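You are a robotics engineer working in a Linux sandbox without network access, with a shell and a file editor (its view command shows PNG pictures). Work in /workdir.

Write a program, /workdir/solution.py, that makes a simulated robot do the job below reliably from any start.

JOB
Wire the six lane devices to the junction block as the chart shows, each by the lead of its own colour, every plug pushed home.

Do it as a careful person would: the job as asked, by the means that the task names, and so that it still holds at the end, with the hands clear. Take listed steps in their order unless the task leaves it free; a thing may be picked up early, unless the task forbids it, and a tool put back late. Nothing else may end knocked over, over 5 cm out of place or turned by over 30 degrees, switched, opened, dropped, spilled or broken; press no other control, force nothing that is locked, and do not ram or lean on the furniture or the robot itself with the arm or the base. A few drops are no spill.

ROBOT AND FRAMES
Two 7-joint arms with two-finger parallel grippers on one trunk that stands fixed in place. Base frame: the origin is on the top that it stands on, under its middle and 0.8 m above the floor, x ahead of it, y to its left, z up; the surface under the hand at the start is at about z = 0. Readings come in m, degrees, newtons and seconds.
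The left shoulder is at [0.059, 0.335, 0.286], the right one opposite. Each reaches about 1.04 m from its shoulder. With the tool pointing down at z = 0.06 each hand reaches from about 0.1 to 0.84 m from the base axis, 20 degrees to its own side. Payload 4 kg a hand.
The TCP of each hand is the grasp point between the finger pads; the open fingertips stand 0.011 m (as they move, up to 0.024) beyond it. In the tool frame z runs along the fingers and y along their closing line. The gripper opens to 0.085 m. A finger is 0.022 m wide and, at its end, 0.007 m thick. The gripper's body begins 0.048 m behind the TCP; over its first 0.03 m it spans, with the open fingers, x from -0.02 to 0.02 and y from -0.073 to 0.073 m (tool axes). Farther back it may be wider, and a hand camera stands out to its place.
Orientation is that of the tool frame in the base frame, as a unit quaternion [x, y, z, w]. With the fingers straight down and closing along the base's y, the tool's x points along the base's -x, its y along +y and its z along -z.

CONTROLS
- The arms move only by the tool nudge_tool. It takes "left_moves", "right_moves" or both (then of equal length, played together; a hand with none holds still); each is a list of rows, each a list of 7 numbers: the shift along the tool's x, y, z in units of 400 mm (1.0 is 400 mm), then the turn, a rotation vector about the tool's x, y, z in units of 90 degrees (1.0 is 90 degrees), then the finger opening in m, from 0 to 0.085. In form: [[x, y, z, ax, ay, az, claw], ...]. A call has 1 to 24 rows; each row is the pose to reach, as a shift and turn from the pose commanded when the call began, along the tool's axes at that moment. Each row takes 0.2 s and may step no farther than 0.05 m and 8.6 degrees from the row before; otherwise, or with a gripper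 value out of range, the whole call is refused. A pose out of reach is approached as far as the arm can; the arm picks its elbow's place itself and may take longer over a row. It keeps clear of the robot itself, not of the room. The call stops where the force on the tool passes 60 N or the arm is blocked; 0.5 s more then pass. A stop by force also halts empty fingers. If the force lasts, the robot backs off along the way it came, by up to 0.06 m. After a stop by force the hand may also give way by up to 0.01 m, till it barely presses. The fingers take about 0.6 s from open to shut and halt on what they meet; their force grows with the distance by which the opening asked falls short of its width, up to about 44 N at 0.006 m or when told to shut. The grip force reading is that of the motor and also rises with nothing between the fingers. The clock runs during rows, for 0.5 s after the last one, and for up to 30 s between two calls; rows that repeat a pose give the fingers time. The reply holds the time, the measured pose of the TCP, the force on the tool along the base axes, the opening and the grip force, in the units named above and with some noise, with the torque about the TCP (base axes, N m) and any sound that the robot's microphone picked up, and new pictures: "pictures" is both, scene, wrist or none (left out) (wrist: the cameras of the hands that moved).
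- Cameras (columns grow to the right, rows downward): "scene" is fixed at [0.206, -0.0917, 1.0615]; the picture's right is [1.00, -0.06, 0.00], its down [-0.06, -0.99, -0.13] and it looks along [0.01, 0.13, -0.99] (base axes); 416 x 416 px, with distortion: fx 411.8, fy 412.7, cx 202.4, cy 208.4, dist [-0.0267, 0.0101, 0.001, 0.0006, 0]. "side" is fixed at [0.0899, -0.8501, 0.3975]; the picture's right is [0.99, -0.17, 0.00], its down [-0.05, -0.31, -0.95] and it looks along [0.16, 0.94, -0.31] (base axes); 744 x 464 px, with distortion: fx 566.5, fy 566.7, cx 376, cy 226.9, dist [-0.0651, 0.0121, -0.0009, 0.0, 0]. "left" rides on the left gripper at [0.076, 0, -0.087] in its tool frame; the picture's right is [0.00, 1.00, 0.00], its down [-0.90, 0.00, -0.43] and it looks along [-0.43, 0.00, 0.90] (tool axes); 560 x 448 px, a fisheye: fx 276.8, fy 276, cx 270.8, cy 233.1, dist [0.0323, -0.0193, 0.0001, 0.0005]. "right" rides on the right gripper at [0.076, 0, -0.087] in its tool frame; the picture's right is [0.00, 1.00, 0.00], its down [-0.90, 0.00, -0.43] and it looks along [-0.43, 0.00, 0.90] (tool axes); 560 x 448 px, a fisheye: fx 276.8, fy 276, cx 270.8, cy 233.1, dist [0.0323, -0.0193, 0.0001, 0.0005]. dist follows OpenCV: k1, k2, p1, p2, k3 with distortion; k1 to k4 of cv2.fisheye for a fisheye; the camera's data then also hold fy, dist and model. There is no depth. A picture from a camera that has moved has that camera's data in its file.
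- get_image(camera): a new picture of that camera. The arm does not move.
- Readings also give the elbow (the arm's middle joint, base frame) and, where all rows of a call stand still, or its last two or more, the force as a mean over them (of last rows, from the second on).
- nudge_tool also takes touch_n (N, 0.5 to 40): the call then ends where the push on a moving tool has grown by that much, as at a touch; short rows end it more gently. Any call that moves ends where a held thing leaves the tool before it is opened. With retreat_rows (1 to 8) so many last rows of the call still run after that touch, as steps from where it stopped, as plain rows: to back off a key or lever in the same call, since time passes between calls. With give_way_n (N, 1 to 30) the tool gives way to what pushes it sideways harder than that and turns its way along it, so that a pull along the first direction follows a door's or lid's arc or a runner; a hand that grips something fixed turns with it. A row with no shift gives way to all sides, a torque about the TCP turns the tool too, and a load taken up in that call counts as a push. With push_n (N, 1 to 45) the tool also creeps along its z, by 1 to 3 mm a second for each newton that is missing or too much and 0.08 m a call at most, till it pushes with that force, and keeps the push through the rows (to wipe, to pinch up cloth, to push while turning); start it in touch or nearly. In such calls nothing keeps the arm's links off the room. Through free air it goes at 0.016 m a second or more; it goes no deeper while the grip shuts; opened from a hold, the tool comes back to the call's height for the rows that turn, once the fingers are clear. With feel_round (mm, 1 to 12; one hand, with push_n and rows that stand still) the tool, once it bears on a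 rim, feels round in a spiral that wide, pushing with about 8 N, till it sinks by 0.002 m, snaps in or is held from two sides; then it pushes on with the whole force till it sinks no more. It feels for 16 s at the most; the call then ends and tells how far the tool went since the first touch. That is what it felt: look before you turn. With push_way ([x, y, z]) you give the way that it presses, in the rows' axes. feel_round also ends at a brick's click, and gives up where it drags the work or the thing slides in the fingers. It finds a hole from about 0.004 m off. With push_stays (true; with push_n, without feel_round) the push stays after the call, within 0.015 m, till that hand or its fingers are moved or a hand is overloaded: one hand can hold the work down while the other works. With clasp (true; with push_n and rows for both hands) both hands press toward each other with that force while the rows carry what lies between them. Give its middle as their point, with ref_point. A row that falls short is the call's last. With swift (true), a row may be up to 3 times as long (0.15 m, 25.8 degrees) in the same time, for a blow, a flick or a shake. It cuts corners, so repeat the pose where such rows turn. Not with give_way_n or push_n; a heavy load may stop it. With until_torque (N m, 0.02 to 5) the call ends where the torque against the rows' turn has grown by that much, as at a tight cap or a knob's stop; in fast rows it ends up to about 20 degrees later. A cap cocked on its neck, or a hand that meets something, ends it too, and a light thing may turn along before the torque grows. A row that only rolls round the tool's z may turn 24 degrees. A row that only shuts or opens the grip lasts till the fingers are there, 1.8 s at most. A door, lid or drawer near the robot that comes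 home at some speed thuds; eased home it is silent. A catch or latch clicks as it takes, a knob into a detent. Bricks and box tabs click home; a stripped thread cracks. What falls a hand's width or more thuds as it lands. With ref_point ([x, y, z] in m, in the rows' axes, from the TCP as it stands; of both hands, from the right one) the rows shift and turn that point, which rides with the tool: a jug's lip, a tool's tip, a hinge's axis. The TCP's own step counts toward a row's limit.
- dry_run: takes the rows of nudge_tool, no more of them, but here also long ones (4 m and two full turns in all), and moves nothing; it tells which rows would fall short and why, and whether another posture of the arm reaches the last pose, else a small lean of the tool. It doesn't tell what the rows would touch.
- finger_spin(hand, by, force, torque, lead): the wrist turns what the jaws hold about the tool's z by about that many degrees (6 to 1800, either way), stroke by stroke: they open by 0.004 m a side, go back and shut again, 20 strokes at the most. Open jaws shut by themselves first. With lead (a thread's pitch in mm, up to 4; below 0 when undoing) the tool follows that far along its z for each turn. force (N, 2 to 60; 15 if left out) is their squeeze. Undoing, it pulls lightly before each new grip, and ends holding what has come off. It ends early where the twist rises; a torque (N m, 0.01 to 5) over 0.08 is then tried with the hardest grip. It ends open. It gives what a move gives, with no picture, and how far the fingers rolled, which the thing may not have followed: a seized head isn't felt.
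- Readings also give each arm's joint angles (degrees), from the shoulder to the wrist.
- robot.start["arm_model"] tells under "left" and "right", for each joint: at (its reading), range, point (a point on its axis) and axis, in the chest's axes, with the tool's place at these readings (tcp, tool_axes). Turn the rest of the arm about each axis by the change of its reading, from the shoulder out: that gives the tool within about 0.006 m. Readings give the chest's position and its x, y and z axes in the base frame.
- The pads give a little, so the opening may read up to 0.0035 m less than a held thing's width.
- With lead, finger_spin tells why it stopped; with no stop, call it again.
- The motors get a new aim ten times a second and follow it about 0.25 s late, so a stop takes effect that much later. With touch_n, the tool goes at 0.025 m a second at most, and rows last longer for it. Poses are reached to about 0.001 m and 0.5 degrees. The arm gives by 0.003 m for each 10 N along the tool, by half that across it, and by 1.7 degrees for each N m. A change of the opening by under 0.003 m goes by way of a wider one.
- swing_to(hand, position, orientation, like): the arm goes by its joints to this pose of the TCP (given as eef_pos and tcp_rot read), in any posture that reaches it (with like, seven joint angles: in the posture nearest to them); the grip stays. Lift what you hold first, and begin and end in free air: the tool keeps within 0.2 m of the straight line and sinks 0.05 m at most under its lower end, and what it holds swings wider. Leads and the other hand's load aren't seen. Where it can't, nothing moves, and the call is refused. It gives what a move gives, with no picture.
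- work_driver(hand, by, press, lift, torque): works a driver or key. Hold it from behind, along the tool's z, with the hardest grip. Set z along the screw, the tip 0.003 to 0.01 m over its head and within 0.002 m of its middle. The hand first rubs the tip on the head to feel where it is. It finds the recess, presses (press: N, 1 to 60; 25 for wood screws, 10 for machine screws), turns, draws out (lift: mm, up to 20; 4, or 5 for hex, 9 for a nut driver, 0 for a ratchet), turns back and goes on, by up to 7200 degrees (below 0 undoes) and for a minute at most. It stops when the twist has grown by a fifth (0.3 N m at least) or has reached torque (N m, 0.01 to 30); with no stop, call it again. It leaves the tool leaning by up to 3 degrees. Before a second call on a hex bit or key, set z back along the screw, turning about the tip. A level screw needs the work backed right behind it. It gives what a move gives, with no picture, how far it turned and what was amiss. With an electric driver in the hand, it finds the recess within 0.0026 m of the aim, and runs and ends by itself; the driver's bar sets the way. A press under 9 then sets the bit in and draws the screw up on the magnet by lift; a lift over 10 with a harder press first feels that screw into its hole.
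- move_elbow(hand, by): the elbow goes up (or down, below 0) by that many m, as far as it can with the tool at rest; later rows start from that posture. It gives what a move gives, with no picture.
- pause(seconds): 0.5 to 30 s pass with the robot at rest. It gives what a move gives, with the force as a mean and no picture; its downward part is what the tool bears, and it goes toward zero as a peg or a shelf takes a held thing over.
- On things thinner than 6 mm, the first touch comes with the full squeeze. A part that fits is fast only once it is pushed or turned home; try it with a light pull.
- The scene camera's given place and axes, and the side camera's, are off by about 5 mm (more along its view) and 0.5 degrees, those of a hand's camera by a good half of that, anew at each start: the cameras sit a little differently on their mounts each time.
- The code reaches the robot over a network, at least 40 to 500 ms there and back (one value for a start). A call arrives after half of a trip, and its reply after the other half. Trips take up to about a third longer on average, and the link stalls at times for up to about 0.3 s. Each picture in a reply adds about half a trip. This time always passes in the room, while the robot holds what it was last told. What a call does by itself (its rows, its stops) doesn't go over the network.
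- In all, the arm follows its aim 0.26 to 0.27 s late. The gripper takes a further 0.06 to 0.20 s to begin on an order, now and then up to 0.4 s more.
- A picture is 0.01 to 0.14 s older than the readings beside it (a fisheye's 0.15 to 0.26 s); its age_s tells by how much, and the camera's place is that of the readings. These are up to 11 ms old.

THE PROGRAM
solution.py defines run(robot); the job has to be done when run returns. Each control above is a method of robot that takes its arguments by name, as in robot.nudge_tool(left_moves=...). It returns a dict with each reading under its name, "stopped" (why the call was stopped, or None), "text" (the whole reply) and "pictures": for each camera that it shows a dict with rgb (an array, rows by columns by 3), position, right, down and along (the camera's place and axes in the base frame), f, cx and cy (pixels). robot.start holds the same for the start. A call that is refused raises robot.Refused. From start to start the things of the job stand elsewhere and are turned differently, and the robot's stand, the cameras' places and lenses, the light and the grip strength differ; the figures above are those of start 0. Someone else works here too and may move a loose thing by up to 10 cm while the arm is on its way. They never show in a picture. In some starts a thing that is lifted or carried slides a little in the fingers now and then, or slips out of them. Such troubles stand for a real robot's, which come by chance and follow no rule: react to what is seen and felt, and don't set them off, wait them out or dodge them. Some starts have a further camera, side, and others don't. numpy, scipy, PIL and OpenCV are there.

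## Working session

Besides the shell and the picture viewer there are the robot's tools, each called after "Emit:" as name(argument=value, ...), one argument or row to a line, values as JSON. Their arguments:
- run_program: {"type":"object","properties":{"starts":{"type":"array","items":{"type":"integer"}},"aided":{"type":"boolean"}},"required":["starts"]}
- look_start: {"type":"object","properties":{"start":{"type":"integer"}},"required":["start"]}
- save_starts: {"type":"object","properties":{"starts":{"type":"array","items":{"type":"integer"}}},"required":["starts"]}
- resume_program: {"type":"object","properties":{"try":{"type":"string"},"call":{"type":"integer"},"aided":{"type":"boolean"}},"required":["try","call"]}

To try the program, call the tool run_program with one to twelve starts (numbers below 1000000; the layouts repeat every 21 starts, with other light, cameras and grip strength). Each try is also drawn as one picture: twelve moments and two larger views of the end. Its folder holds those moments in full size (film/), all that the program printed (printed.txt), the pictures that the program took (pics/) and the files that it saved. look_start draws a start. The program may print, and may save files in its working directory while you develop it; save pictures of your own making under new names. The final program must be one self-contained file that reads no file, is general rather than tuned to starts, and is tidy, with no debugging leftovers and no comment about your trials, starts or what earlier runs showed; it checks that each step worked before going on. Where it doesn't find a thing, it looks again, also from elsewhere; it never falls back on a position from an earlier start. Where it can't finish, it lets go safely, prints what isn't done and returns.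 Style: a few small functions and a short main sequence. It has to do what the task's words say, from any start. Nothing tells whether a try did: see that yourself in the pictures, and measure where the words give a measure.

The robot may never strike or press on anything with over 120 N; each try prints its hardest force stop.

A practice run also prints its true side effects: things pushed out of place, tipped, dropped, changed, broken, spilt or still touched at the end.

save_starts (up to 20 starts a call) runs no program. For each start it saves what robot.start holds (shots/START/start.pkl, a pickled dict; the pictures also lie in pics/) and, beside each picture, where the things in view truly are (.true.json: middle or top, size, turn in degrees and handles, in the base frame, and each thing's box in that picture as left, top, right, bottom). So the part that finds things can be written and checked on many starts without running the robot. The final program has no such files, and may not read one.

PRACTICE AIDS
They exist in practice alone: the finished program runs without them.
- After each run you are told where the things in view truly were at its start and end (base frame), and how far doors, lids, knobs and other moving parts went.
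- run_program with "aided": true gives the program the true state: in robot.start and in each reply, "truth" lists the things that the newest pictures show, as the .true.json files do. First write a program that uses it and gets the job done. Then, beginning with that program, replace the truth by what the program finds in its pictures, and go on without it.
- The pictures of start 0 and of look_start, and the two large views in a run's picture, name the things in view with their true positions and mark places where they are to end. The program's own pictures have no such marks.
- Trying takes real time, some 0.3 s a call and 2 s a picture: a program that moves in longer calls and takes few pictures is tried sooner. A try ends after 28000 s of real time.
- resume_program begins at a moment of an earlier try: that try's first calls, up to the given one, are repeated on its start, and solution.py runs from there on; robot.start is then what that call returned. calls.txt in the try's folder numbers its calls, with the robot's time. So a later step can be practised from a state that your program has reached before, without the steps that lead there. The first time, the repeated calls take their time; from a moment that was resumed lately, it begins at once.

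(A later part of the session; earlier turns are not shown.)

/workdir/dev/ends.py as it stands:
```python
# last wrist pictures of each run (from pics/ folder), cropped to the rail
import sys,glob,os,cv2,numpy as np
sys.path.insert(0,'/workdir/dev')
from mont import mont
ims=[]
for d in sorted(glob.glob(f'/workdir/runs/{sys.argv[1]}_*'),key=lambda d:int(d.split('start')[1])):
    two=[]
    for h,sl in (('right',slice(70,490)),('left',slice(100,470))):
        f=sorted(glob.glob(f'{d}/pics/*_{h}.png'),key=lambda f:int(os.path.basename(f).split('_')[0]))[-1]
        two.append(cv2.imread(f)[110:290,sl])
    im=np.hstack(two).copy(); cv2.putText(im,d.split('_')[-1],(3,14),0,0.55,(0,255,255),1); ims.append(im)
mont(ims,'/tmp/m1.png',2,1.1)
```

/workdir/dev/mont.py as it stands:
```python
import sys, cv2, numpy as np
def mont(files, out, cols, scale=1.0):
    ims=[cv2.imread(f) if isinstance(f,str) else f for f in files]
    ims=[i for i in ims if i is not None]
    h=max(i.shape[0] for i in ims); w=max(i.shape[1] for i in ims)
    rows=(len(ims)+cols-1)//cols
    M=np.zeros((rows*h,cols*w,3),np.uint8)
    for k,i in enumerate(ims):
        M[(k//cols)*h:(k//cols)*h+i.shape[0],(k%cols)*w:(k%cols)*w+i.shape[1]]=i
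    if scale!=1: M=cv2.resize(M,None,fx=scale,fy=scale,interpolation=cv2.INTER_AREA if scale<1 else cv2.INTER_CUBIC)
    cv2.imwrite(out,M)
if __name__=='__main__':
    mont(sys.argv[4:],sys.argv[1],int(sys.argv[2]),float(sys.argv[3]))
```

Emit:
run_program(
  starts=[2100,31501,52502,73503,420011,630017,840005,210006,105008,315012,525016,735019],
)

```text
start 2100: the program ran to its end; ended at 607 s after 317 calls; force stops 0; side effects: none; picture: runs/019_start2100/film.png
truly, at the start (base frame, m): yellow lead middle [0.143, 0.175, 0.003]; yellow plug middle [0.271, 0.19, 0.008], turned -101.0 degrees; yellow plug middle [0.255, 0.111, 0.008], turned -101.0 degrees; blue lead middle [0.227, 0.327, 0.003]; blue plug middle [0.355, 0.316, 0.008], turned -113.0 degrees; blue plug middle [0.323, 0.242, 0.008], turned -113.0 degrees; red lead middle [0.223, 0.1, 0.004]; red plug middle [0.35, 0.078, 0.008], turned -118.0 degrees; red plug middle [0.312, 0.008, 0.008], turned -118.0 degrees; white lead middle [0.143, -0.22, 0.004]; white plug middle [0.275, -0.192, 0.008], turned -97.0 degrees; white plug middle [0.251, -0.285, 0.008], turned -96.0 degrees; green lead middle [0.166, -0.119, 0.003]; green plug middle [0.275, -0.052, 0.008], turned -76.0 degrees; green plug middle [0.295, -0.13, 0.008], turned -75.0 degrees; black lead middle [0.224, -0.294, 0.003]
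truly, at the end (base frame, m): yellow lead middle [0.279, 0.14, 0.014]; yellow plug middle [0.383, 0.27, 0.03], turned -90.0 degrees; yellow plug middle [0.383, 0.011, 0.03], turned -91.0 degrees; blue lead middle [0.278, 0.07, 0.017]; blue plug middle [0.383, 0.199, 0.03], turned -89.0 degrees; blue plug middle [0.383, -0.057, 0.03], turned -90.0 degrees; red lead middle [0.262, 0.089, 0.013]; red plug middle [0.383, 0.13, 0.03], turned -90.0 degrees; red plug middle [0.383, 0.045, 0.03], turned -91.0 degrees; white lead middle [0.299, -0.147, 0.02]; white plug middle [0.382, -0.023, 0.029], turned -90.0 degrees; white plug middle [0.382, -0.21, 0.029], turned -89.0 degrees; green lead middle [0.27, -0.189, 0.012]; green plug middle [0.382, -0.125, 0.03], turned -90.0 degrees; green plug middle [0.383, -0.28, 0.03], turned -90.0 degrees; black lead middle [0.289, -0.201, 0.014]
END 12 13
All six leads are wired as the chart shows.
real time 895 cpu 97

start 31501: the program ran to its end; ended at 634 s after 276 calls; force stops 0; side effects: none; picture: runs/019_start31501/film.png
truly, at the start (base frame, m): yellow lead middle [0.23, 0.188, 0.003]; yellow plug middle [0.348, 0.238, 0.008], turned -85.0 degrees; yellow plug middle [0.355, 0.158, 0.008], turned -85.0 degrees; blue lead middle [0.28, 0.338, 0.003]; blue plug middle [0.405, 0.366, 0.008], turned -96.0 degrees; blue plug middle [0.397, 0.286, 0.008], turned -96.0 degrees; red lead middle [0.209, 0.077, 0.003]; red plug middle [0.335, 0.102, 0.008], turned -97.0 degrees; red plug middle [0.325, 0.023, 0.008], turned -97.0 degrees; white lead middle [0.2, -0.216, 0.003]; white plug middle [0.307, -0.145, 0.008], turned -74.0 degrees; white plug middle [0.328, -0.222, 0.008], turned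 -74.0 degrees; green lead middle [0.286, -0.082, 0.003]; green plug middle [0.408, -0.04, 0.008], turned -89.0 degrees; green plug middle [0.409, -0.12, 0.008], turned -89.0 degrees; black lead middle [0.243, -0.407, 0.003]
truly, at the end (base frame, m): yellow lead middle [0.33, 0.194, 0.015]; yellow plug middle [0.432, 0.321, 0.03], turned -93.0 degrees; yellow plug middle [0.433, 0.061, 0.03], turned -90.0 degrees; blue lead middle [0.328, 0.121, 0.017]; blue plug middle [0.433, 0.25, 0.029], turned -90.0 degrees; blue plug middle [0.433, -0.007, 0.03], turned -90.0 degrees; red lead middle [0.312, 0.136, 0.013]; red plug middle [0.433, 0.18, 0.03], turned -90.0 degrees; red plug middle [0.433, 0.095, 0.03], turned -90.0 degrees; white lead middle [0.321, -0.085, 0.014]; white plug middle [0.433, 0.027, 0.03], turned -90.0 degrees; white plug middle [0.432, -0.16, 0.029], turned -90.0 degrees; green lead middle [0.32, -0.129, 0.014]; green plug middle [0.433, -0.075, 0.03], turned -90.0 degrees; green plug middle [0.433, -0.23, 0.03], turned -90.0 degrees; black lead middle [0.328, -0.171, 0.017]
END 12 12
All six leads are wired as the chart shows.
real time 803 cpu 75

start 52502: the program ran to its end; ended at 779 s after 331 calls; force stops 0; side effects: none; picture: runs/019_start52502/film.png
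truly, at the start (base frame, m): yellow lead middle [0.146, 0.186, 0.005]; yellow plug middle [0.276, 0.183, 0.008], turned -108.0 degrees; yellow plug middle [0.247, 0.109, 0.008], turned -110.0 degrees; blue lead middle [0.156, 0.238, 0.003]; blue plug middle [0.262, 0.307, 0.008], turned -77.0 degrees; blue plug middle [0.286, 0.23, 0.008], turned -74.0 degrees; red lead middle [0.15, -0.018, 0.003]; red plug middle [0.278, -0.02, 0.008], turned -109.0 degrees; red plug middle [0.252, -0.096, 0.008], turned -109.0 degrees; white lead middle [0.109, -0.187, 0.003]; white plug middle [0.236, -0.167, 0.008], turned -99.0 degrees; white plug middle [0.223, -0.246, 0.008], turned -99.0 degrees; green lead middle [0.224, -0.134, 0.006]; green plug middle [0.335, -0.081, 0.008], turned -79.0 degrees; green plug middle [0.35, -0.16, 0.008], turned -79.0 degrees; black lead middle [0.217, -0.349, 0.003]
truly, at the end (base frame, m): yellow lead middle [0.279, 0.14, 0.013]; yellow plug middle [0.383, 0.27, 0.03], turned -90.0 degrees; yellow plug middle [0.383, 0.011, 0.03], turned -90.0 degrees; blue lead middle [0.278, 0.073, 0.019]; blue plug middle [0.383, 0.2, 0.029], turned -90.0 degrees; blue plug middle [0.382, -0.057, 0.031], turned -90.0 degrees; red lead middle [0.262, 0.089, 0.013]; red plug middle [0.383, 0.13, 0.03], turned -90.0 degrees; red plug middle [0.383, 0.045, 0.03], turned -90.0 degrees; white lead middle [0.268, -0.119, 0.012]; white plug middle [0.383, -0.023, 0.03], turned -89.0 degrees; white plug middle [0.383, -0.21, 0.03], turned -90.0 degrees; green lead middle [0.334, -0.131, 0.024]; green plug middle [0.382, -0.124, 0.03], turned -92.0 degrees; green plug middle [0.383, -0.279, 0.03], turned -92.0 degrees; black lead middle [0.279, -0.22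, 0.015]
END 12 15
All six leads are wired as the chart shows.
real time 940 cpu 91

start 73503: the program ran to its end; ended at 582 s after 293 calls; force stops 0; side effects: none; picture: runs/019_start73503/film.png
truly, at the start (base frame, m): yellow lead middle [0.166, 0.122, 0.003]; yellow plug middle [0.281, 0.179, 0.008], turned -82.0 degrees; yellow plug middle [0.292, 0.099, 0.008], turned -82.0 degrees; blue lead middle [0.207, 0.362, 0.003]; blue plug middle [0.335, 0.35, 0.008], turned -113.0 degrees; blue plug middle [0.303, 0.277, 0.008], turned -113.0 degrees; red lead middle [0.198, 0.008, 0.003]; red plug middle [0.315, 0.062, 0.008], turned -84.0 degrees; red plug middle [0.324, -0.018, 0.008], turned -84.0 degrees; white lead middle [0.22, -0.259, 0.004]; white plug middle [0.332, -0.184, 0.008], turned -75.0 degrees; white plug middle [0.342, -0.267, 0.009], turned -70.0 degrees; green lead middle [0.199, -0.093, 0.003]; green plug middle [0.324, -0.062, 0.008], turned -94.0 degrees; green plug middle [0.318, -0.141, 0.008], turned -94.0 degrees; black lead middle [0.221, -0.286, 0.005]
truly, at the end (base frame, m): yellow lead middle [0.279, 0.139, 0.013]; yellow plug middle [0.383, 0.27, 0.029], turned -90.0 degrees; yellow plug middle [0.383, 0.011, 0.03], turned -90.0 degrees; blue lead middle [0.278, 0.065, 0.017]; blue plug middle [0.383, 0.199, 0.03], turned -88.0 degrees; blue plug middle [0.383, -0.057, 0.03], turned -90.0 degrees; red lead middle [0.262, 0.088, 0.012]; red plug middle [0.383, 0.13, 0.03], turned -90.0 degrees; red plug middle [0.383, 0.045, 0.03], turned -90.0 degrees; white lead middle [0.272, -0.138, 0.015]; white plug middle [0.383, -0.023, 0.03], turned -90.0 degrees; white plug middle [0.382, -0.21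, 0.03], turned -90.0 degrees; green lead middle [0.269, -0.182, 0.014]; green plug middle [0.383, -0.125, 0.03], turned -90.0 degrees; green plug middle [0.382, -0.28, 0.029], turned -90.0 degrees; black lead middle [0.278, -0.22, 0.016]
END 12 13
All six leads are wired as the chart shows.
real time 834 cpu 81

start 420011: the program ran to its end; ended at 546 s after 276 calls; force stops 0; side effects: none; picture: runs/019_start420011/film.png
truly, at the start (base frame, m): yellow lead middle [0.31, 0.158, 0.003]; yellow plug middle [0.443, 0.182, 0.008], turned -112.0 degrees; yellow plug middle [0.413, 0.108, 0.008], turned -112.0 degrees; blue lead middle [0.229, 0.224, 0.003]; blue plug middle [0.336, 0.296, 0.008], turned -74.0 degrees; blue plug middle [0.358, 0.219, 0.008], turned -74.0 degrees; red lead middle [0.26, 0.021, 0.003]; red plug middle [0.382, 0.064, 0.008], turned -88.0 degrees; red plug middle [0.383, -0.015, 0.008], turned -88.0 degrees; white lead middle [0.287, -0.218, 0.003]; white plug middle [0.41, -0.183, 0.008], turned -92.0 degrees; white plug middle [0.407, -0.263, 0.008], turned -92.0 degrees; green lead middle [0.332, -0.075, 0.003]; green plug middle [0.457, -0.036, 0.008], turned -91.0 degrees; green plug middle [0.452, -0.115, 0.008], turned -90.0 degrees; black lead middle [0.306, -0.349, 0.003]
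truly, at the end (base frame, m): yellow lead middle [0.385, 0.127, 0.016]; yellow plug middle [0.483, 0.27, 0.03], turned -90.0 degrees; yellow plug middle [0.482, 0.012, 0.03], turned -92.0 degrees; blue lead middle [0.379, 0.076, 0.015]; blue plug middle [0.483, 0.2, 0.03], turned -90.0 degrees; blue plug middle [0.483, -0.057, 0.03], turned -90.0 degrees; red lead middle [0.362, 0.085, 0.014]; red plug middle [0.483, 0.13, 0.03], turned -90.0 degrees; red plug middle [0.483, 0.045, 0.03], turned -90.0 degrees; white lead middle [0.368, -0.119, 0.013]; white plug middle [0.483, -0.023, 0.03], turned -90.0 degrees; white plug middle [0.483, -0.21, 0.03], turned -90.0 degrees; green lead middle [0.365, -0.199, 0.013]; green plug middle [0.483, -0.125, 0.03], turned -90.0 degrees; green plug middle [0.483, -0.28, 0.03], turned -90.0 degrees; black lead middle [0.378, -0.221, 0.017]
END 12 12
All six leads are wired as the chart shows.
real time 734 cpu 76

start 630017: the program ran to its end; ended at 657 s after 318 calls; force stops 0; side effects: none; picture: runs/019_start630017/film.png
truly, at the start (base frame, m): yellow lead middle [0.239, 0.089, 0.003]; yellow plug middle [0.355, 0.144, 0.008], turned -83.0 degrees; yellow plug middle [0.365, 0.064, 0.008], turned -83.0 degrees; blue lead middle [0.22, 0.21, 0.003]; blue plug middle [0.32, 0.291, 0.008], turned -69.0 degrees; blue plug middle [0.349, 0.216, 0.008], turned -69.0 degrees; red lead middle [0.276, -0.035, 0.003]; red plug middle [0.397, 0.01, 0.008], turned -87.0 degrees; red plug middle [0.399, -0.07, 0.008], turned -87.0 degrees; white lead middle [0.268, -0.257, 0.003]; white plug middle [0.393, -0.231, 0.008], turned -96.0 degrees; white plug middle [0.385, -0.311, 0.008], turned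 -96.0 degrees; green lead middle [0.211, -0.098, 0.004]; green plug middle [0.332, -0.053, 0.008], turned -88.0 degrees; green plug middle [0.333, -0.133, 0.008], turned -89.0 degrees; black lead middle [0.208, -0.301, 0.004]
truly, at the end (base frame, m): yellow lead middle [0.329, 0.087, 0.015]; yellow plug middle [0.433, 0.22, 0.03], turned -90.0 degrees; yellow plug middle [0.433, -0.039, 0.03], turned -91.0 degrees; blue lead middle [0.328, 0.021, 0.017]; blue plug middle [0.433, 0.15, 0.029], turned -90.0 degrees; blue plug middle [0.433, -0.107, 0.03], turned -90.0 degrees; red lead middle [0.312, 0.037, 0.012]; red plug middle [0.433, 0.08, 0.029], turned -90.0 degrees; red plug middle [0.433, -0.005, 0.03], turned -90.0 degrees; white lead middle [0.328, -0.19, 0.013]; white plug middle [0.433, -0.073, 0.03], turned -90.0 degrees; white plug middle [0.433, -0.26, 0.03], turned -90.0 degrees; green lead middle [0.317, -0.258, 0.019]; green plug middle [0.433, -0.175, 0.03], turned -174.0 degrees; green plug middle [0.433, -0.33, 0.03], turned -90.0 degrees; black lead middle [0.332, -0.259, 0.015]
END 12 13
All six leads are wired as the chart shows.
real time 887 cpu 92

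start 840005: the program ran to its end; ended at 728 s after 331 calls; force stops 0; side effects: none; picture: runs/019_start840005/film.png
truly, at the start (base frame, m): yellow lead middle [0.171, 0.057, 0.003]; yellow plug middle [0.299, 0.044, 0.008], turned -114.0 degrees; yellow plug middle [0.266, -0.029, 0.008], turned -114.0 degrees; blue lead middle [0.196, 0.189, 0.003]; blue plug middle [0.304, 0.259, 0.008], turned -75.0 degrees; blue plug middle [0.324, 0.181, 0.008], turned -75.0 degrees; red lead middle [0.278, 0.007, 0.007]; red plug middle [0.391, 0.058, 0.008], turned -81.0 degrees; red plug middle [0.403, -0.021, 0.008], turned -81.0 degrees; white lead middle [0.123, -0.188, 0.003]; white plug middle [0.245, -0.151, 0.008], turned -91.0 degrees; white plug middle [0.244, -0.231, 0.008], turned -91.0 degrees; green lead middle [0.272, -0.146, 0.003]; green plug middle [0.4, -0.099, 0.008], turned -99.0 degrees; green plug middle [0.387, -0.178, 0.008], turned -99.0 degrees; black lead middle [0.278, -0.302, 0.003]
truly, at the end (base frame, m): yellow lead middle [0.339, 0.082, 0.015]; yellow plug middle [0.433, 0.22, 0.03], turned -89.0 degrees; yellow plug middle [0.433, -0.038, 0.03], turned -92.0 degrees; blue lead middle [0.328, 0.027, 0.018]; blue plug middle [0.433, 0.15, 0.03], turned -90.0 degrees; blue plug middle [0.433, -0.107, 0.03], turned -90.0 degrees; red lead middle [0.318, 0.039, 0.015]; red plug middle [0.433, 0.08, 0.03], turned -90.0 degrees; red plug middle [0.433, -0.005, 0.03], turned -90.0 degrees; white lead middle [0.318, -0.165, 0.013]; white plug middle [0.433, -0.073, 0.03], turned -90.0 degrees; white plug middle [0.432, -0.26, 0.031], turned -90.0 degrees; green lead middle [0.317, -0.263, 0.015]; green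 plug middle [0.433, -0.175, 0.03], turned -91.0 degrees; green plug middle [0.433, -0.33, 0.03], turned -90.0 degrees; black lead middle [0.329, -0.272, 0.02]
END 12 14
All six leads are wired as the chart shows.
real time 1000 cpu 122

start 210006: the program ran to its end; ended at 534 s after 278 calls; force stops 0; side effects: none; picture: runs/019_start210006/film.png
truly, at the start (base frame, m): yellow lead middle [0.142, 0.041, 0.003]; yellow plug middle [0.253, 0.105, 0.008], turned -78.0 degrees; yellow plug middle [0.27, 0.026, 0.008], turned -78.0 degrees; blue lead middle [0.263, 0.196, 0.003]; blue plug middle [0.348, 0.292, 0.008], turned -60.0 degrees; blue plug middle [0.388, 0.222, 0.008], turned -60.0 degrees; red lead middle [0.195, -0.062, 0.003]; red plug middle [0.318, -0.029, 0.008], turned -93.0 degrees; red plug middle [0.315, -0.109, 0.008], turned -94.0 degrees; white lead middle [0.231, -0.228, 0.003]; white plug middle [0.355, -0.195, 0.008], turned -93.0 degrees; white plug middle [0.351, -0.275, 0.008], turned -93.0 degrees; green lead middle [0.227, -0.098, 0.004]; green plug middle [0.352, -0.068, 0.008], turned -95.0 degrees; green plug middle [0.345, -0.148, 0.008], turned -95.0 degrees; black lead middle [0.256, -0.374, 0.003]
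truly, at the end (base frame, m): yellow lead middle [0.377, 0.152, 0.025]; yellow plug middle [0.433, 0.27, 0.03], turned -90.0 degrees; yellow plug middle [0.433, 0.011, 0.03], turned -89.0 degrees; blue lead middle [0.335, 0.089, 0.02]; blue plug middle [0.433, 0.2, 0.03], turned -90.0 degrees; blue plug middle [0.433, -0.057, 0.03], turned -91.0 degrees; red lead middle [0.339, 0.031, 0.015]; red plug middle [0.433, 0.13, 0.03], turned -90.0 degrees; red plug middle [0.433, 0.045, 0.03], turned -89.0 degrees; white lead middle [0.318, -0.118, 0.014]; white plug middle [0.433, -0.023, 0.03], turned -90.0 degrees; white plug middle [0.433, -0.21, 0.03], turned -90.0 degrees; green lead middle [0.351, -0.144, 0.019]; green plug middle [0.433, -0.125, 0.03], turned -90.0 degrees; green plug middle [0.433, -0.28, 0.03], turned -91.0 degrees; black lead middle [0.329, -0.219, 0.015]
END 12 12
All six leads are wired as the chart shows.
real time 803 cpu 77

start 105008: the program ran to its end; ended at 579 s after 304 calls; force stops 0; side effects: none; picture: runs/019_start105008/film.png
truly, at the start (base frame, m): yellow lead middle [0.176, 0.02, 0.003]; yellow plug middle [0.302, 0.05, 0.008], turned -95.0 degrees; yellow plug middle [0.294, -0.029, 0.008], turned -94.0 degrees; blue lead middle [0.106, 0.107, 0.003]; blue plug middle [0.204, 0.187, 0.008], turned -66.0 degrees; blue plug middle [0.235, 0.113, 0.008], turned -72.0 degrees; red lead middle [0.206, -0.026, 0.004]; red plug middle [0.328, 0.013, 0.008], turned -90.0 degrees; red plug middle [0.328, -0.068, 0.008], turned -90.0 degrees; white lead middle [0.099, -0.141, 0.003]; white plug middle [0.227, -0.154, 0.008], turned -114.0 degrees; white plug middle [0.194, -0.227, 0.008],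 turned -114.0 degrees; green lead middle [0.208, -0.247, 0.003]; green plug middle [0.312, -0.171, 0.008], turned -72.0 degrees; green plug middle [0.337, -0.247, 0.008], turned -72.0 degrees; black lead middle [0.229, -0.473, 0.003]
truly, at the end (base frame, m): yellow lead middle [0.282, 0.078, 0.016]; yellow plug middle [0.383, 0.22, 0.03], turned -90.0 degrees; yellow plug middle [0.383, -0.039, 0.03], turned -90.0 degrees; blue lead middle [0.28, 0.033, 0.018]; blue plug middle [0.383, 0.15, 0.03], turned -90.0 degrees; blue plug middle [0.383, -0.107, 0.03], turned -91.0 degrees; red lead middle [0.262, 0.041, 0.012]; red plug middle [0.383, 0.08, 0.03], turned -90.0 degrees; red plug middle [0.383, -0.005, 0.03], turned -90.0 degrees; white lead middle [0.268, -0.166, 0.014]; white plug middle [0.383, -0.072, 0.03], turned -91.0 degrees; white plug middle [0.383, -0.26, 0.03], turned -90.0 degrees; green lead middle [0.265, -0.253, 0.013]; green plug middle [0.383, -0.175, 0.03], turned -90.0 degrees; green plug middle [0.383, -0.33, 0.03], turned -90.0 degrees; black lead middle [0.279, -0.27, 0.018]
END 12 13
All six leads are wired as the chart shows.
real time 788 cpu 80

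start 315012: the program ran to its end; ended at 666 s after 282 calls; force stops 0; side effects: none; picture: runs/019_start315012/film.png
truly, at the start (base frame, m): yellow lead middle [0.206, 0.104, 0.008]; yellow plug middle [0.33, 0.089, 0.008], turned -115.0 degrees; yellow plug middle [0.296, 0.016, 0.008], turned -115.0 degrees; blue lead middle [0.119, 0.145, 0.003]; blue plug middle [0.247, 0.134, 0.008], turned -113.0 degrees; blue plug middle [0.216, 0.06, 0.008], turned -113.0 degrees; red lead middle [0.213, -0.09, 0.003]; red plug middle [0.332, -0.041, 0.008], turned -86.0 degrees; red plug middle [0.337, -0.121, 0.008], turned -86.0 degrees; white lead middle [0.185, -0.242, 0.003]; white plug middle [0.307, -0.207, 0.008], turned -91.0 degrees; white plug middle [0.306, -0.287, 0.008], turned -91.0 degrees; green lead middle [0.2, -0.203, 0.004]; green plug middle [0.319, -0.162, 0.008], turned -89.0 degrees; green plug middle [0.325, -0.242, 0.008], turned -90.0 degrees; black lead middle [0.21, -0.365, 0.003]
truly, at the end (base frame, m): yellow lead middle [0.281, 0.03, 0.018]; yellow plug middle [0.383, 0.17, 0.03], turned -89.0 degrees; yellow plug middle [0.382, -0.088, 0.03], turned -92.0 degrees; blue lead middle [0.282, -0.016, 0.015]; blue plug middle [0.383, 0.1, 0.029], turned -90.0 degrees; blue plug middle [0.383, -0.157, 0.03], turned -90.0 degrees; red lead middle [0.262, -0.012, 0.014]; red plug middle [0.383, 0.03, 0.03], turned -90.0 degrees; red plug middle [0.383, -0.055, 0.03], turned -90.0 degrees; white lead middle [0.268, -0.217, 0.013]; white plug middle [0.383, -0.123, 0.03], turned -90.0 degrees; white plug middle [0.383, -0.31, 0.03], turned -90.0 degrees; green lead middle [0.265, -0.303, 0.014]; green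 plug middle [0.383, -0.225, 0.03], turned -90.0 degrees; green plug middle [0.382, -0.38, 0.03], turned -90.0 degrees; black lead middle [0.279, -0.32, 0.017]
END 12 12
All six leads are wired as the chart shows.
real time 812 cpu 76

start 525016: the program ran to its end; ended at 551 s after 298 calls; force stops 0; side effects: none; picture: runs/019_start525016/film.png
truly, at the start (base frame, m): yellow lead middle [0.229, 0.062, 0.004]; yellow plug middle [0.346, 0.119, 0.008], turned -85.0 degrees; yellow plug middle [0.353, 0.038, 0.008], turned -81.0 degrees; blue lead middle [0.227, 0.317, 0.003]; blue plug middle [0.356, 0.323, 0.008], turned -105.0 degrees; blue plug middle [0.335, 0.246, 0.008], turned -105.0 degrees; red lead middle [0.313, 0.006, 0.004]; red plug middle [0.423, 0.057, 0.008], turned -88.0 degrees; red plug middle [0.445, -0.021, 0.008], turned -89.0 degrees; white lead middle [0.32, -0.259, 0.003]; white plug middle [0.429, -0.195, 0.008], turned -79.0 degrees; white plug middle [0.451, -0.272, 0.008], turned -78.0 degrees; green lead middle [0.325, -0.016, 0.003]; green plug middle [0.453, 0.015, 0.008], turned -94.0 degrees; green plug middle [0.44, -0.064, 0.008], turned -94.0 degrees; black lead middle [0.314, -0.317, 0.005]
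truly, at the end (base frame, m): yellow lead middle [0.386, 0.128, 0.015]; yellow plug middle [0.482, 0.269, 0.03], turned -88.0 degrees; yellow plug middle [0.483, 0.012, 0.03], turned -92.0 degrees; blue lead middle [0.378, 0.078, 0.015]; blue plug middle [0.483, 0.2, 0.03], turned -90.0 degrees; blue plug middle [0.483, -0.056, 0.03], turned -92.0 degrees; red lead middle [0.407, 0.018, 0.016]; red plug middle [0.483, 0.13, 0.03], turned -89.0 degrees; red plug middle [0.483, 0.045, 0.03], turned -89.0 degrees; white lead middle [0.369, -0.115, 0.011]; white plug middle [0.483, -0.023, 0.03], turned -90.0 degrees; white plug middle [0.483, -0.21, 0.03], turned -90.0 degrees; green lead middle [0.413, -0.155, 0.019]; green plug middle [0.482, -0.126, 0.03], turned -87.0 degrees; green plug middle [0.483, -0.279, 0.03], turned -92.0 degrees; black lead middle [0.379, -0.221, 0.015]
END 12 12
All six leads are wired as the chart shows.
real time 792 cpu 74

start 735019: the program ran to its end; ended at 608 s after 317 calls; force stops 0; side effects: none; picture: runs/019_start735019/film.png
truly, at the start (base frame, m): yellow lead middle [0.152, 0.072, 0.004]; yellow plug middle [0.271, 0.139, 0.008], turned -74.0 degrees; yellow plug middle [0.27, 0.063, 0.008], turned -71.0 degrees; blue lead middle [0.195, 0.193, 0.003]; blue plug middle [0.296, 0.271, 0.008], turned -70.0 degrees; blue plug middle [0.324, 0.196, 0.008], turned -69.0 degrees; red lead middle [0.223, 0.044, 0.003]; red plug middle [0.328, 0.11, 0.008], turned -79.0 degrees; red plug middle [0.356, 0.033, 0.008], turned -79.0 degrees; white lead middle [0.111, -0.075, 0.003]; white plug middle [0.238, -0.063, 0.008], turned -103.0 degrees; white plug middle [0.221, -0.141, 0.008],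 turned -103.0 degrees; green lead middle [0.229, -0.082, 0.003]; green plug middle [0.337, -0.013, 0.008], turned -75.0 degrees; green plug middle [0.358, -0.091, 0.008], turned -75.0 degrees; black lead middle [0.187, -0.237, 0.003]
truly, at the end (base frame, m): yellow lead middle [0.281, 0.182, 0.015]; yellow plug middle [0.383, 0.32, 0.03], turned -90.0 degrees; yellow plug middle [0.382, 0.061, 0.029], turned -91.0 degrees; blue lead middle [0.284, 0.136, 0.015]; blue plug middle [0.383, 0.25, 0.03], turned -90.0 degrees; blue plug middle [0.383, -0.007, 0.03], turned -90.0 degrees; red lead middle [0.273, 0.162, 0.012]; red plug middle [0.383, 0.18, 0.03], turned -90.0 degrees; red plug middle [0.383, 0.095, 0.03], turned -91.0 degrees; white lead middle [0.27, -0.082, 0.014]; white plug middle [0.383, 0.027, 0.03], turned -90.0 degrees; white plug middle [0.383, -0.16, 0.03], turned -90.0 degrees; green lead middle [0.269, -0.131, 0.018]; green plug middle [0.383, -0.075, 0.03], turned -90.0 degrees; green plug middle [0.383, -0.23, 0.03], turned -90.0 degrees; black lead middle [0.279, -0.171, 0.016]
END 12 14
All six leads are wired as the chart shows.
real time 872 cpu 88
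```

```bash
cd /workdir && ls && python3 dev/ends.py 019; sh dev/tr.sh $(ls runs | grep ^019) | grep -E '^==|MISS|STOP|FELT|HEARD|push' | head -80
```

```text
dev
pics
runs
shots
solution.py
src
src_v0
src_v2
src_v3
src_v4
src_v5
src_v6
src_v7
start0
== 019_start105008
164 >>> blue 1 | 166 grip Grip(hand='left', lean=-24, flip=0) | 169 entry [0. 0.] 0.024 Grip(hand='left', lean=-24, flip=0) | 174 lay down [0.2781 0.1734 0.0324] 0.0 | 179 MISS
269 >>> yellow 0 | 274 entry [0.028 0.   ] 0.024  | 296 push [-0.0205 -0.0506  0.0531] [-1.  -0.4  0.5] None | 302 FELT 7 True | 304 END 12 13 | 
== 019_start2100
56 >>> white 9 | 58 grip Grip(hand='right', lean=-12, flip=0) | 61 entry [0. 0.] 0.024 Grip(hand='right', lean=-12, flip=0) | 66 lay down [ 0.3225 -0.4077  0.0322] 0.0 | 71 MISS
209 >>> green 8 | 214 entry [-0.024  0.   ] 0.024  | 231 STOP (right hand): touch
279 >>> yellow 0 | 284 entry [0.043 0.014] 0.0  | 309 push [-0.0184  0.0165  0.0536] [-0.5  0.1  0.2] None | 315 FELT 5 True | 317 END 12 13 | 
== 019_start210006
== 019_start31501
251 >>> blue 1 | 256 entry [-0.048  0.   ] 0.024  | 259 STOP (left hand): touch | 260 pick [-0.0043 -0.0015 -0.0014] 0.0159 [-2.7 -1.8 -0.2] | 276 END 12 12 | 
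== 019_start315012
== 019_start420011
== 019_start525016
31 >>> yellow 0 | 46 push [-0.0292  0.3109  0.0495] [-2.5  0.1 -0.5] None | 48 pull False 3.6 [-5.2 -0.2  1.3] [0.  0.5 0.9] None | 53 push [-0.0194  0.3098  0.053 ] [-0.8 -0.9  0.1] None
262 >>> blue 1 | 290 push [-0.0191 -0.0515  0.0524] [-1.3  0.8 -0.1] None | 296 FELT 7 True | 298 END 12 12 | 
== 019_start52502
10 >>> white 9 | 12 grip Grip(hand='right', lean=-24, flip=0) | 15 entry [0. 0.] 0.024 Grip(hand='right', lean=-24, flip=0) | 19 lay down [ 0.3178 -0.2311  0.0324] 0.0 | 24 MISS
230 >>> blue 6 | 232 grip Grip(hand='left', lean=-12, flip=0) | 235 entry [-0.012 -0.   ] 0.024 Grip(hand='left', lean=-12, flip=0) | 241 lay down [0.314  0.0889 0.0322] 0.0 | 246 MISS
268 >>> blue 1 | 270 grip Grip(hand='left', lean=-12, flip=0) | 273 entry [0. 0.] 0.024 Grip(hand='left', lean=-12, flip=0) | 278 lay down [0.3225 0.4089 0.0322] 0.0 | 283 MISS
== 019_start630017
207 >>> green 8 | 211 hover [] [ 0.0002  0.001  -0.6487] [0.67] | 212 entry [-0.089 -0.043] 0.024 behind 0.106  | 215 pick [-0.0004 -0.0017  0.0018] 0.0029 [ 0.7  0.  -0.5] | 215 lay down [ 0.1102 -0.0675  0.031 ] 0.10600000000000001 | 218 STOP (right hand): touch | 223 MISS
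271 >>> blue 1 | 298 push [-0.0106  0.3103  0.0495] [-0.5 -0.8  0. ] None | 304 FELT 0 True | 310 push [-0.0124 -0.2397  0.0508] [-1.6 -0.6 -1.1] None | 316 FELT 10 True | 318 END 12 13 | 
== 019_start735019
184 >>> blue 1 | 186 grip Grip(hand='left', lean=-12, flip=0) | 189 entry [0. 0.] 0.024 Grip(hand='left', lean=-12, flip=0) | 193 lay down [0.3214 0.4095 0.0322] 0.0 | 195 HEARD pop | 195 STOP (left hand): touch | 199 MISS | 212 FELT 6 True
234 >>> blue 1 | 236 grip Grip(hand='left', lean=-12, flip=0) | 239 entry [0. 0.] 0.024 Grip(hand='left', lean=-12, flip=0) | 243 lay down [0.3216 0.2575 0.0322] 0.0 | 248 MISS
== 019_start73503
164 >>> black 11 | 166 grip Grip(hand='right', lean=-12, flip=0) | 169 entry [0. 0.] 0.024 Grip(hand='right', lean=-12, flip=0) | 173 lay down [ 0.3216 -0.4159  0.0322] 0.0 | 178 MISS
== 019_start840005
10 >>> white 9 | 15 entry [0.012 0.   ] 0.024  | 20 lay down [ 0.3108 -0.2174  0.031 ] 0.0 | 25 MISS
141 >>> red 2 | 146 entry [-0.088 -0.003] 0.024 behind 0.088  | 149 STOP (left hand): touch | 150 pick [-0.0008 -0.0025  0.0012] 0.0028 [ 0.2 -1.4  5. ] | 150 lay down [0.2633 0.0787 0.031 ] 0.088 | 157 MISS
207 >>> black 7 | 223 push [-0.0264 -0.0515  0.0531] [-2.6 -2.3  3.5] None | 225 pull False 4.8 [-6.  -2.1  4.5] [0.1 0.7 0. ] None | 230 push [-0.0167 -0.0505  0.0546] [-1.3 -0.3 -1.3] None
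```

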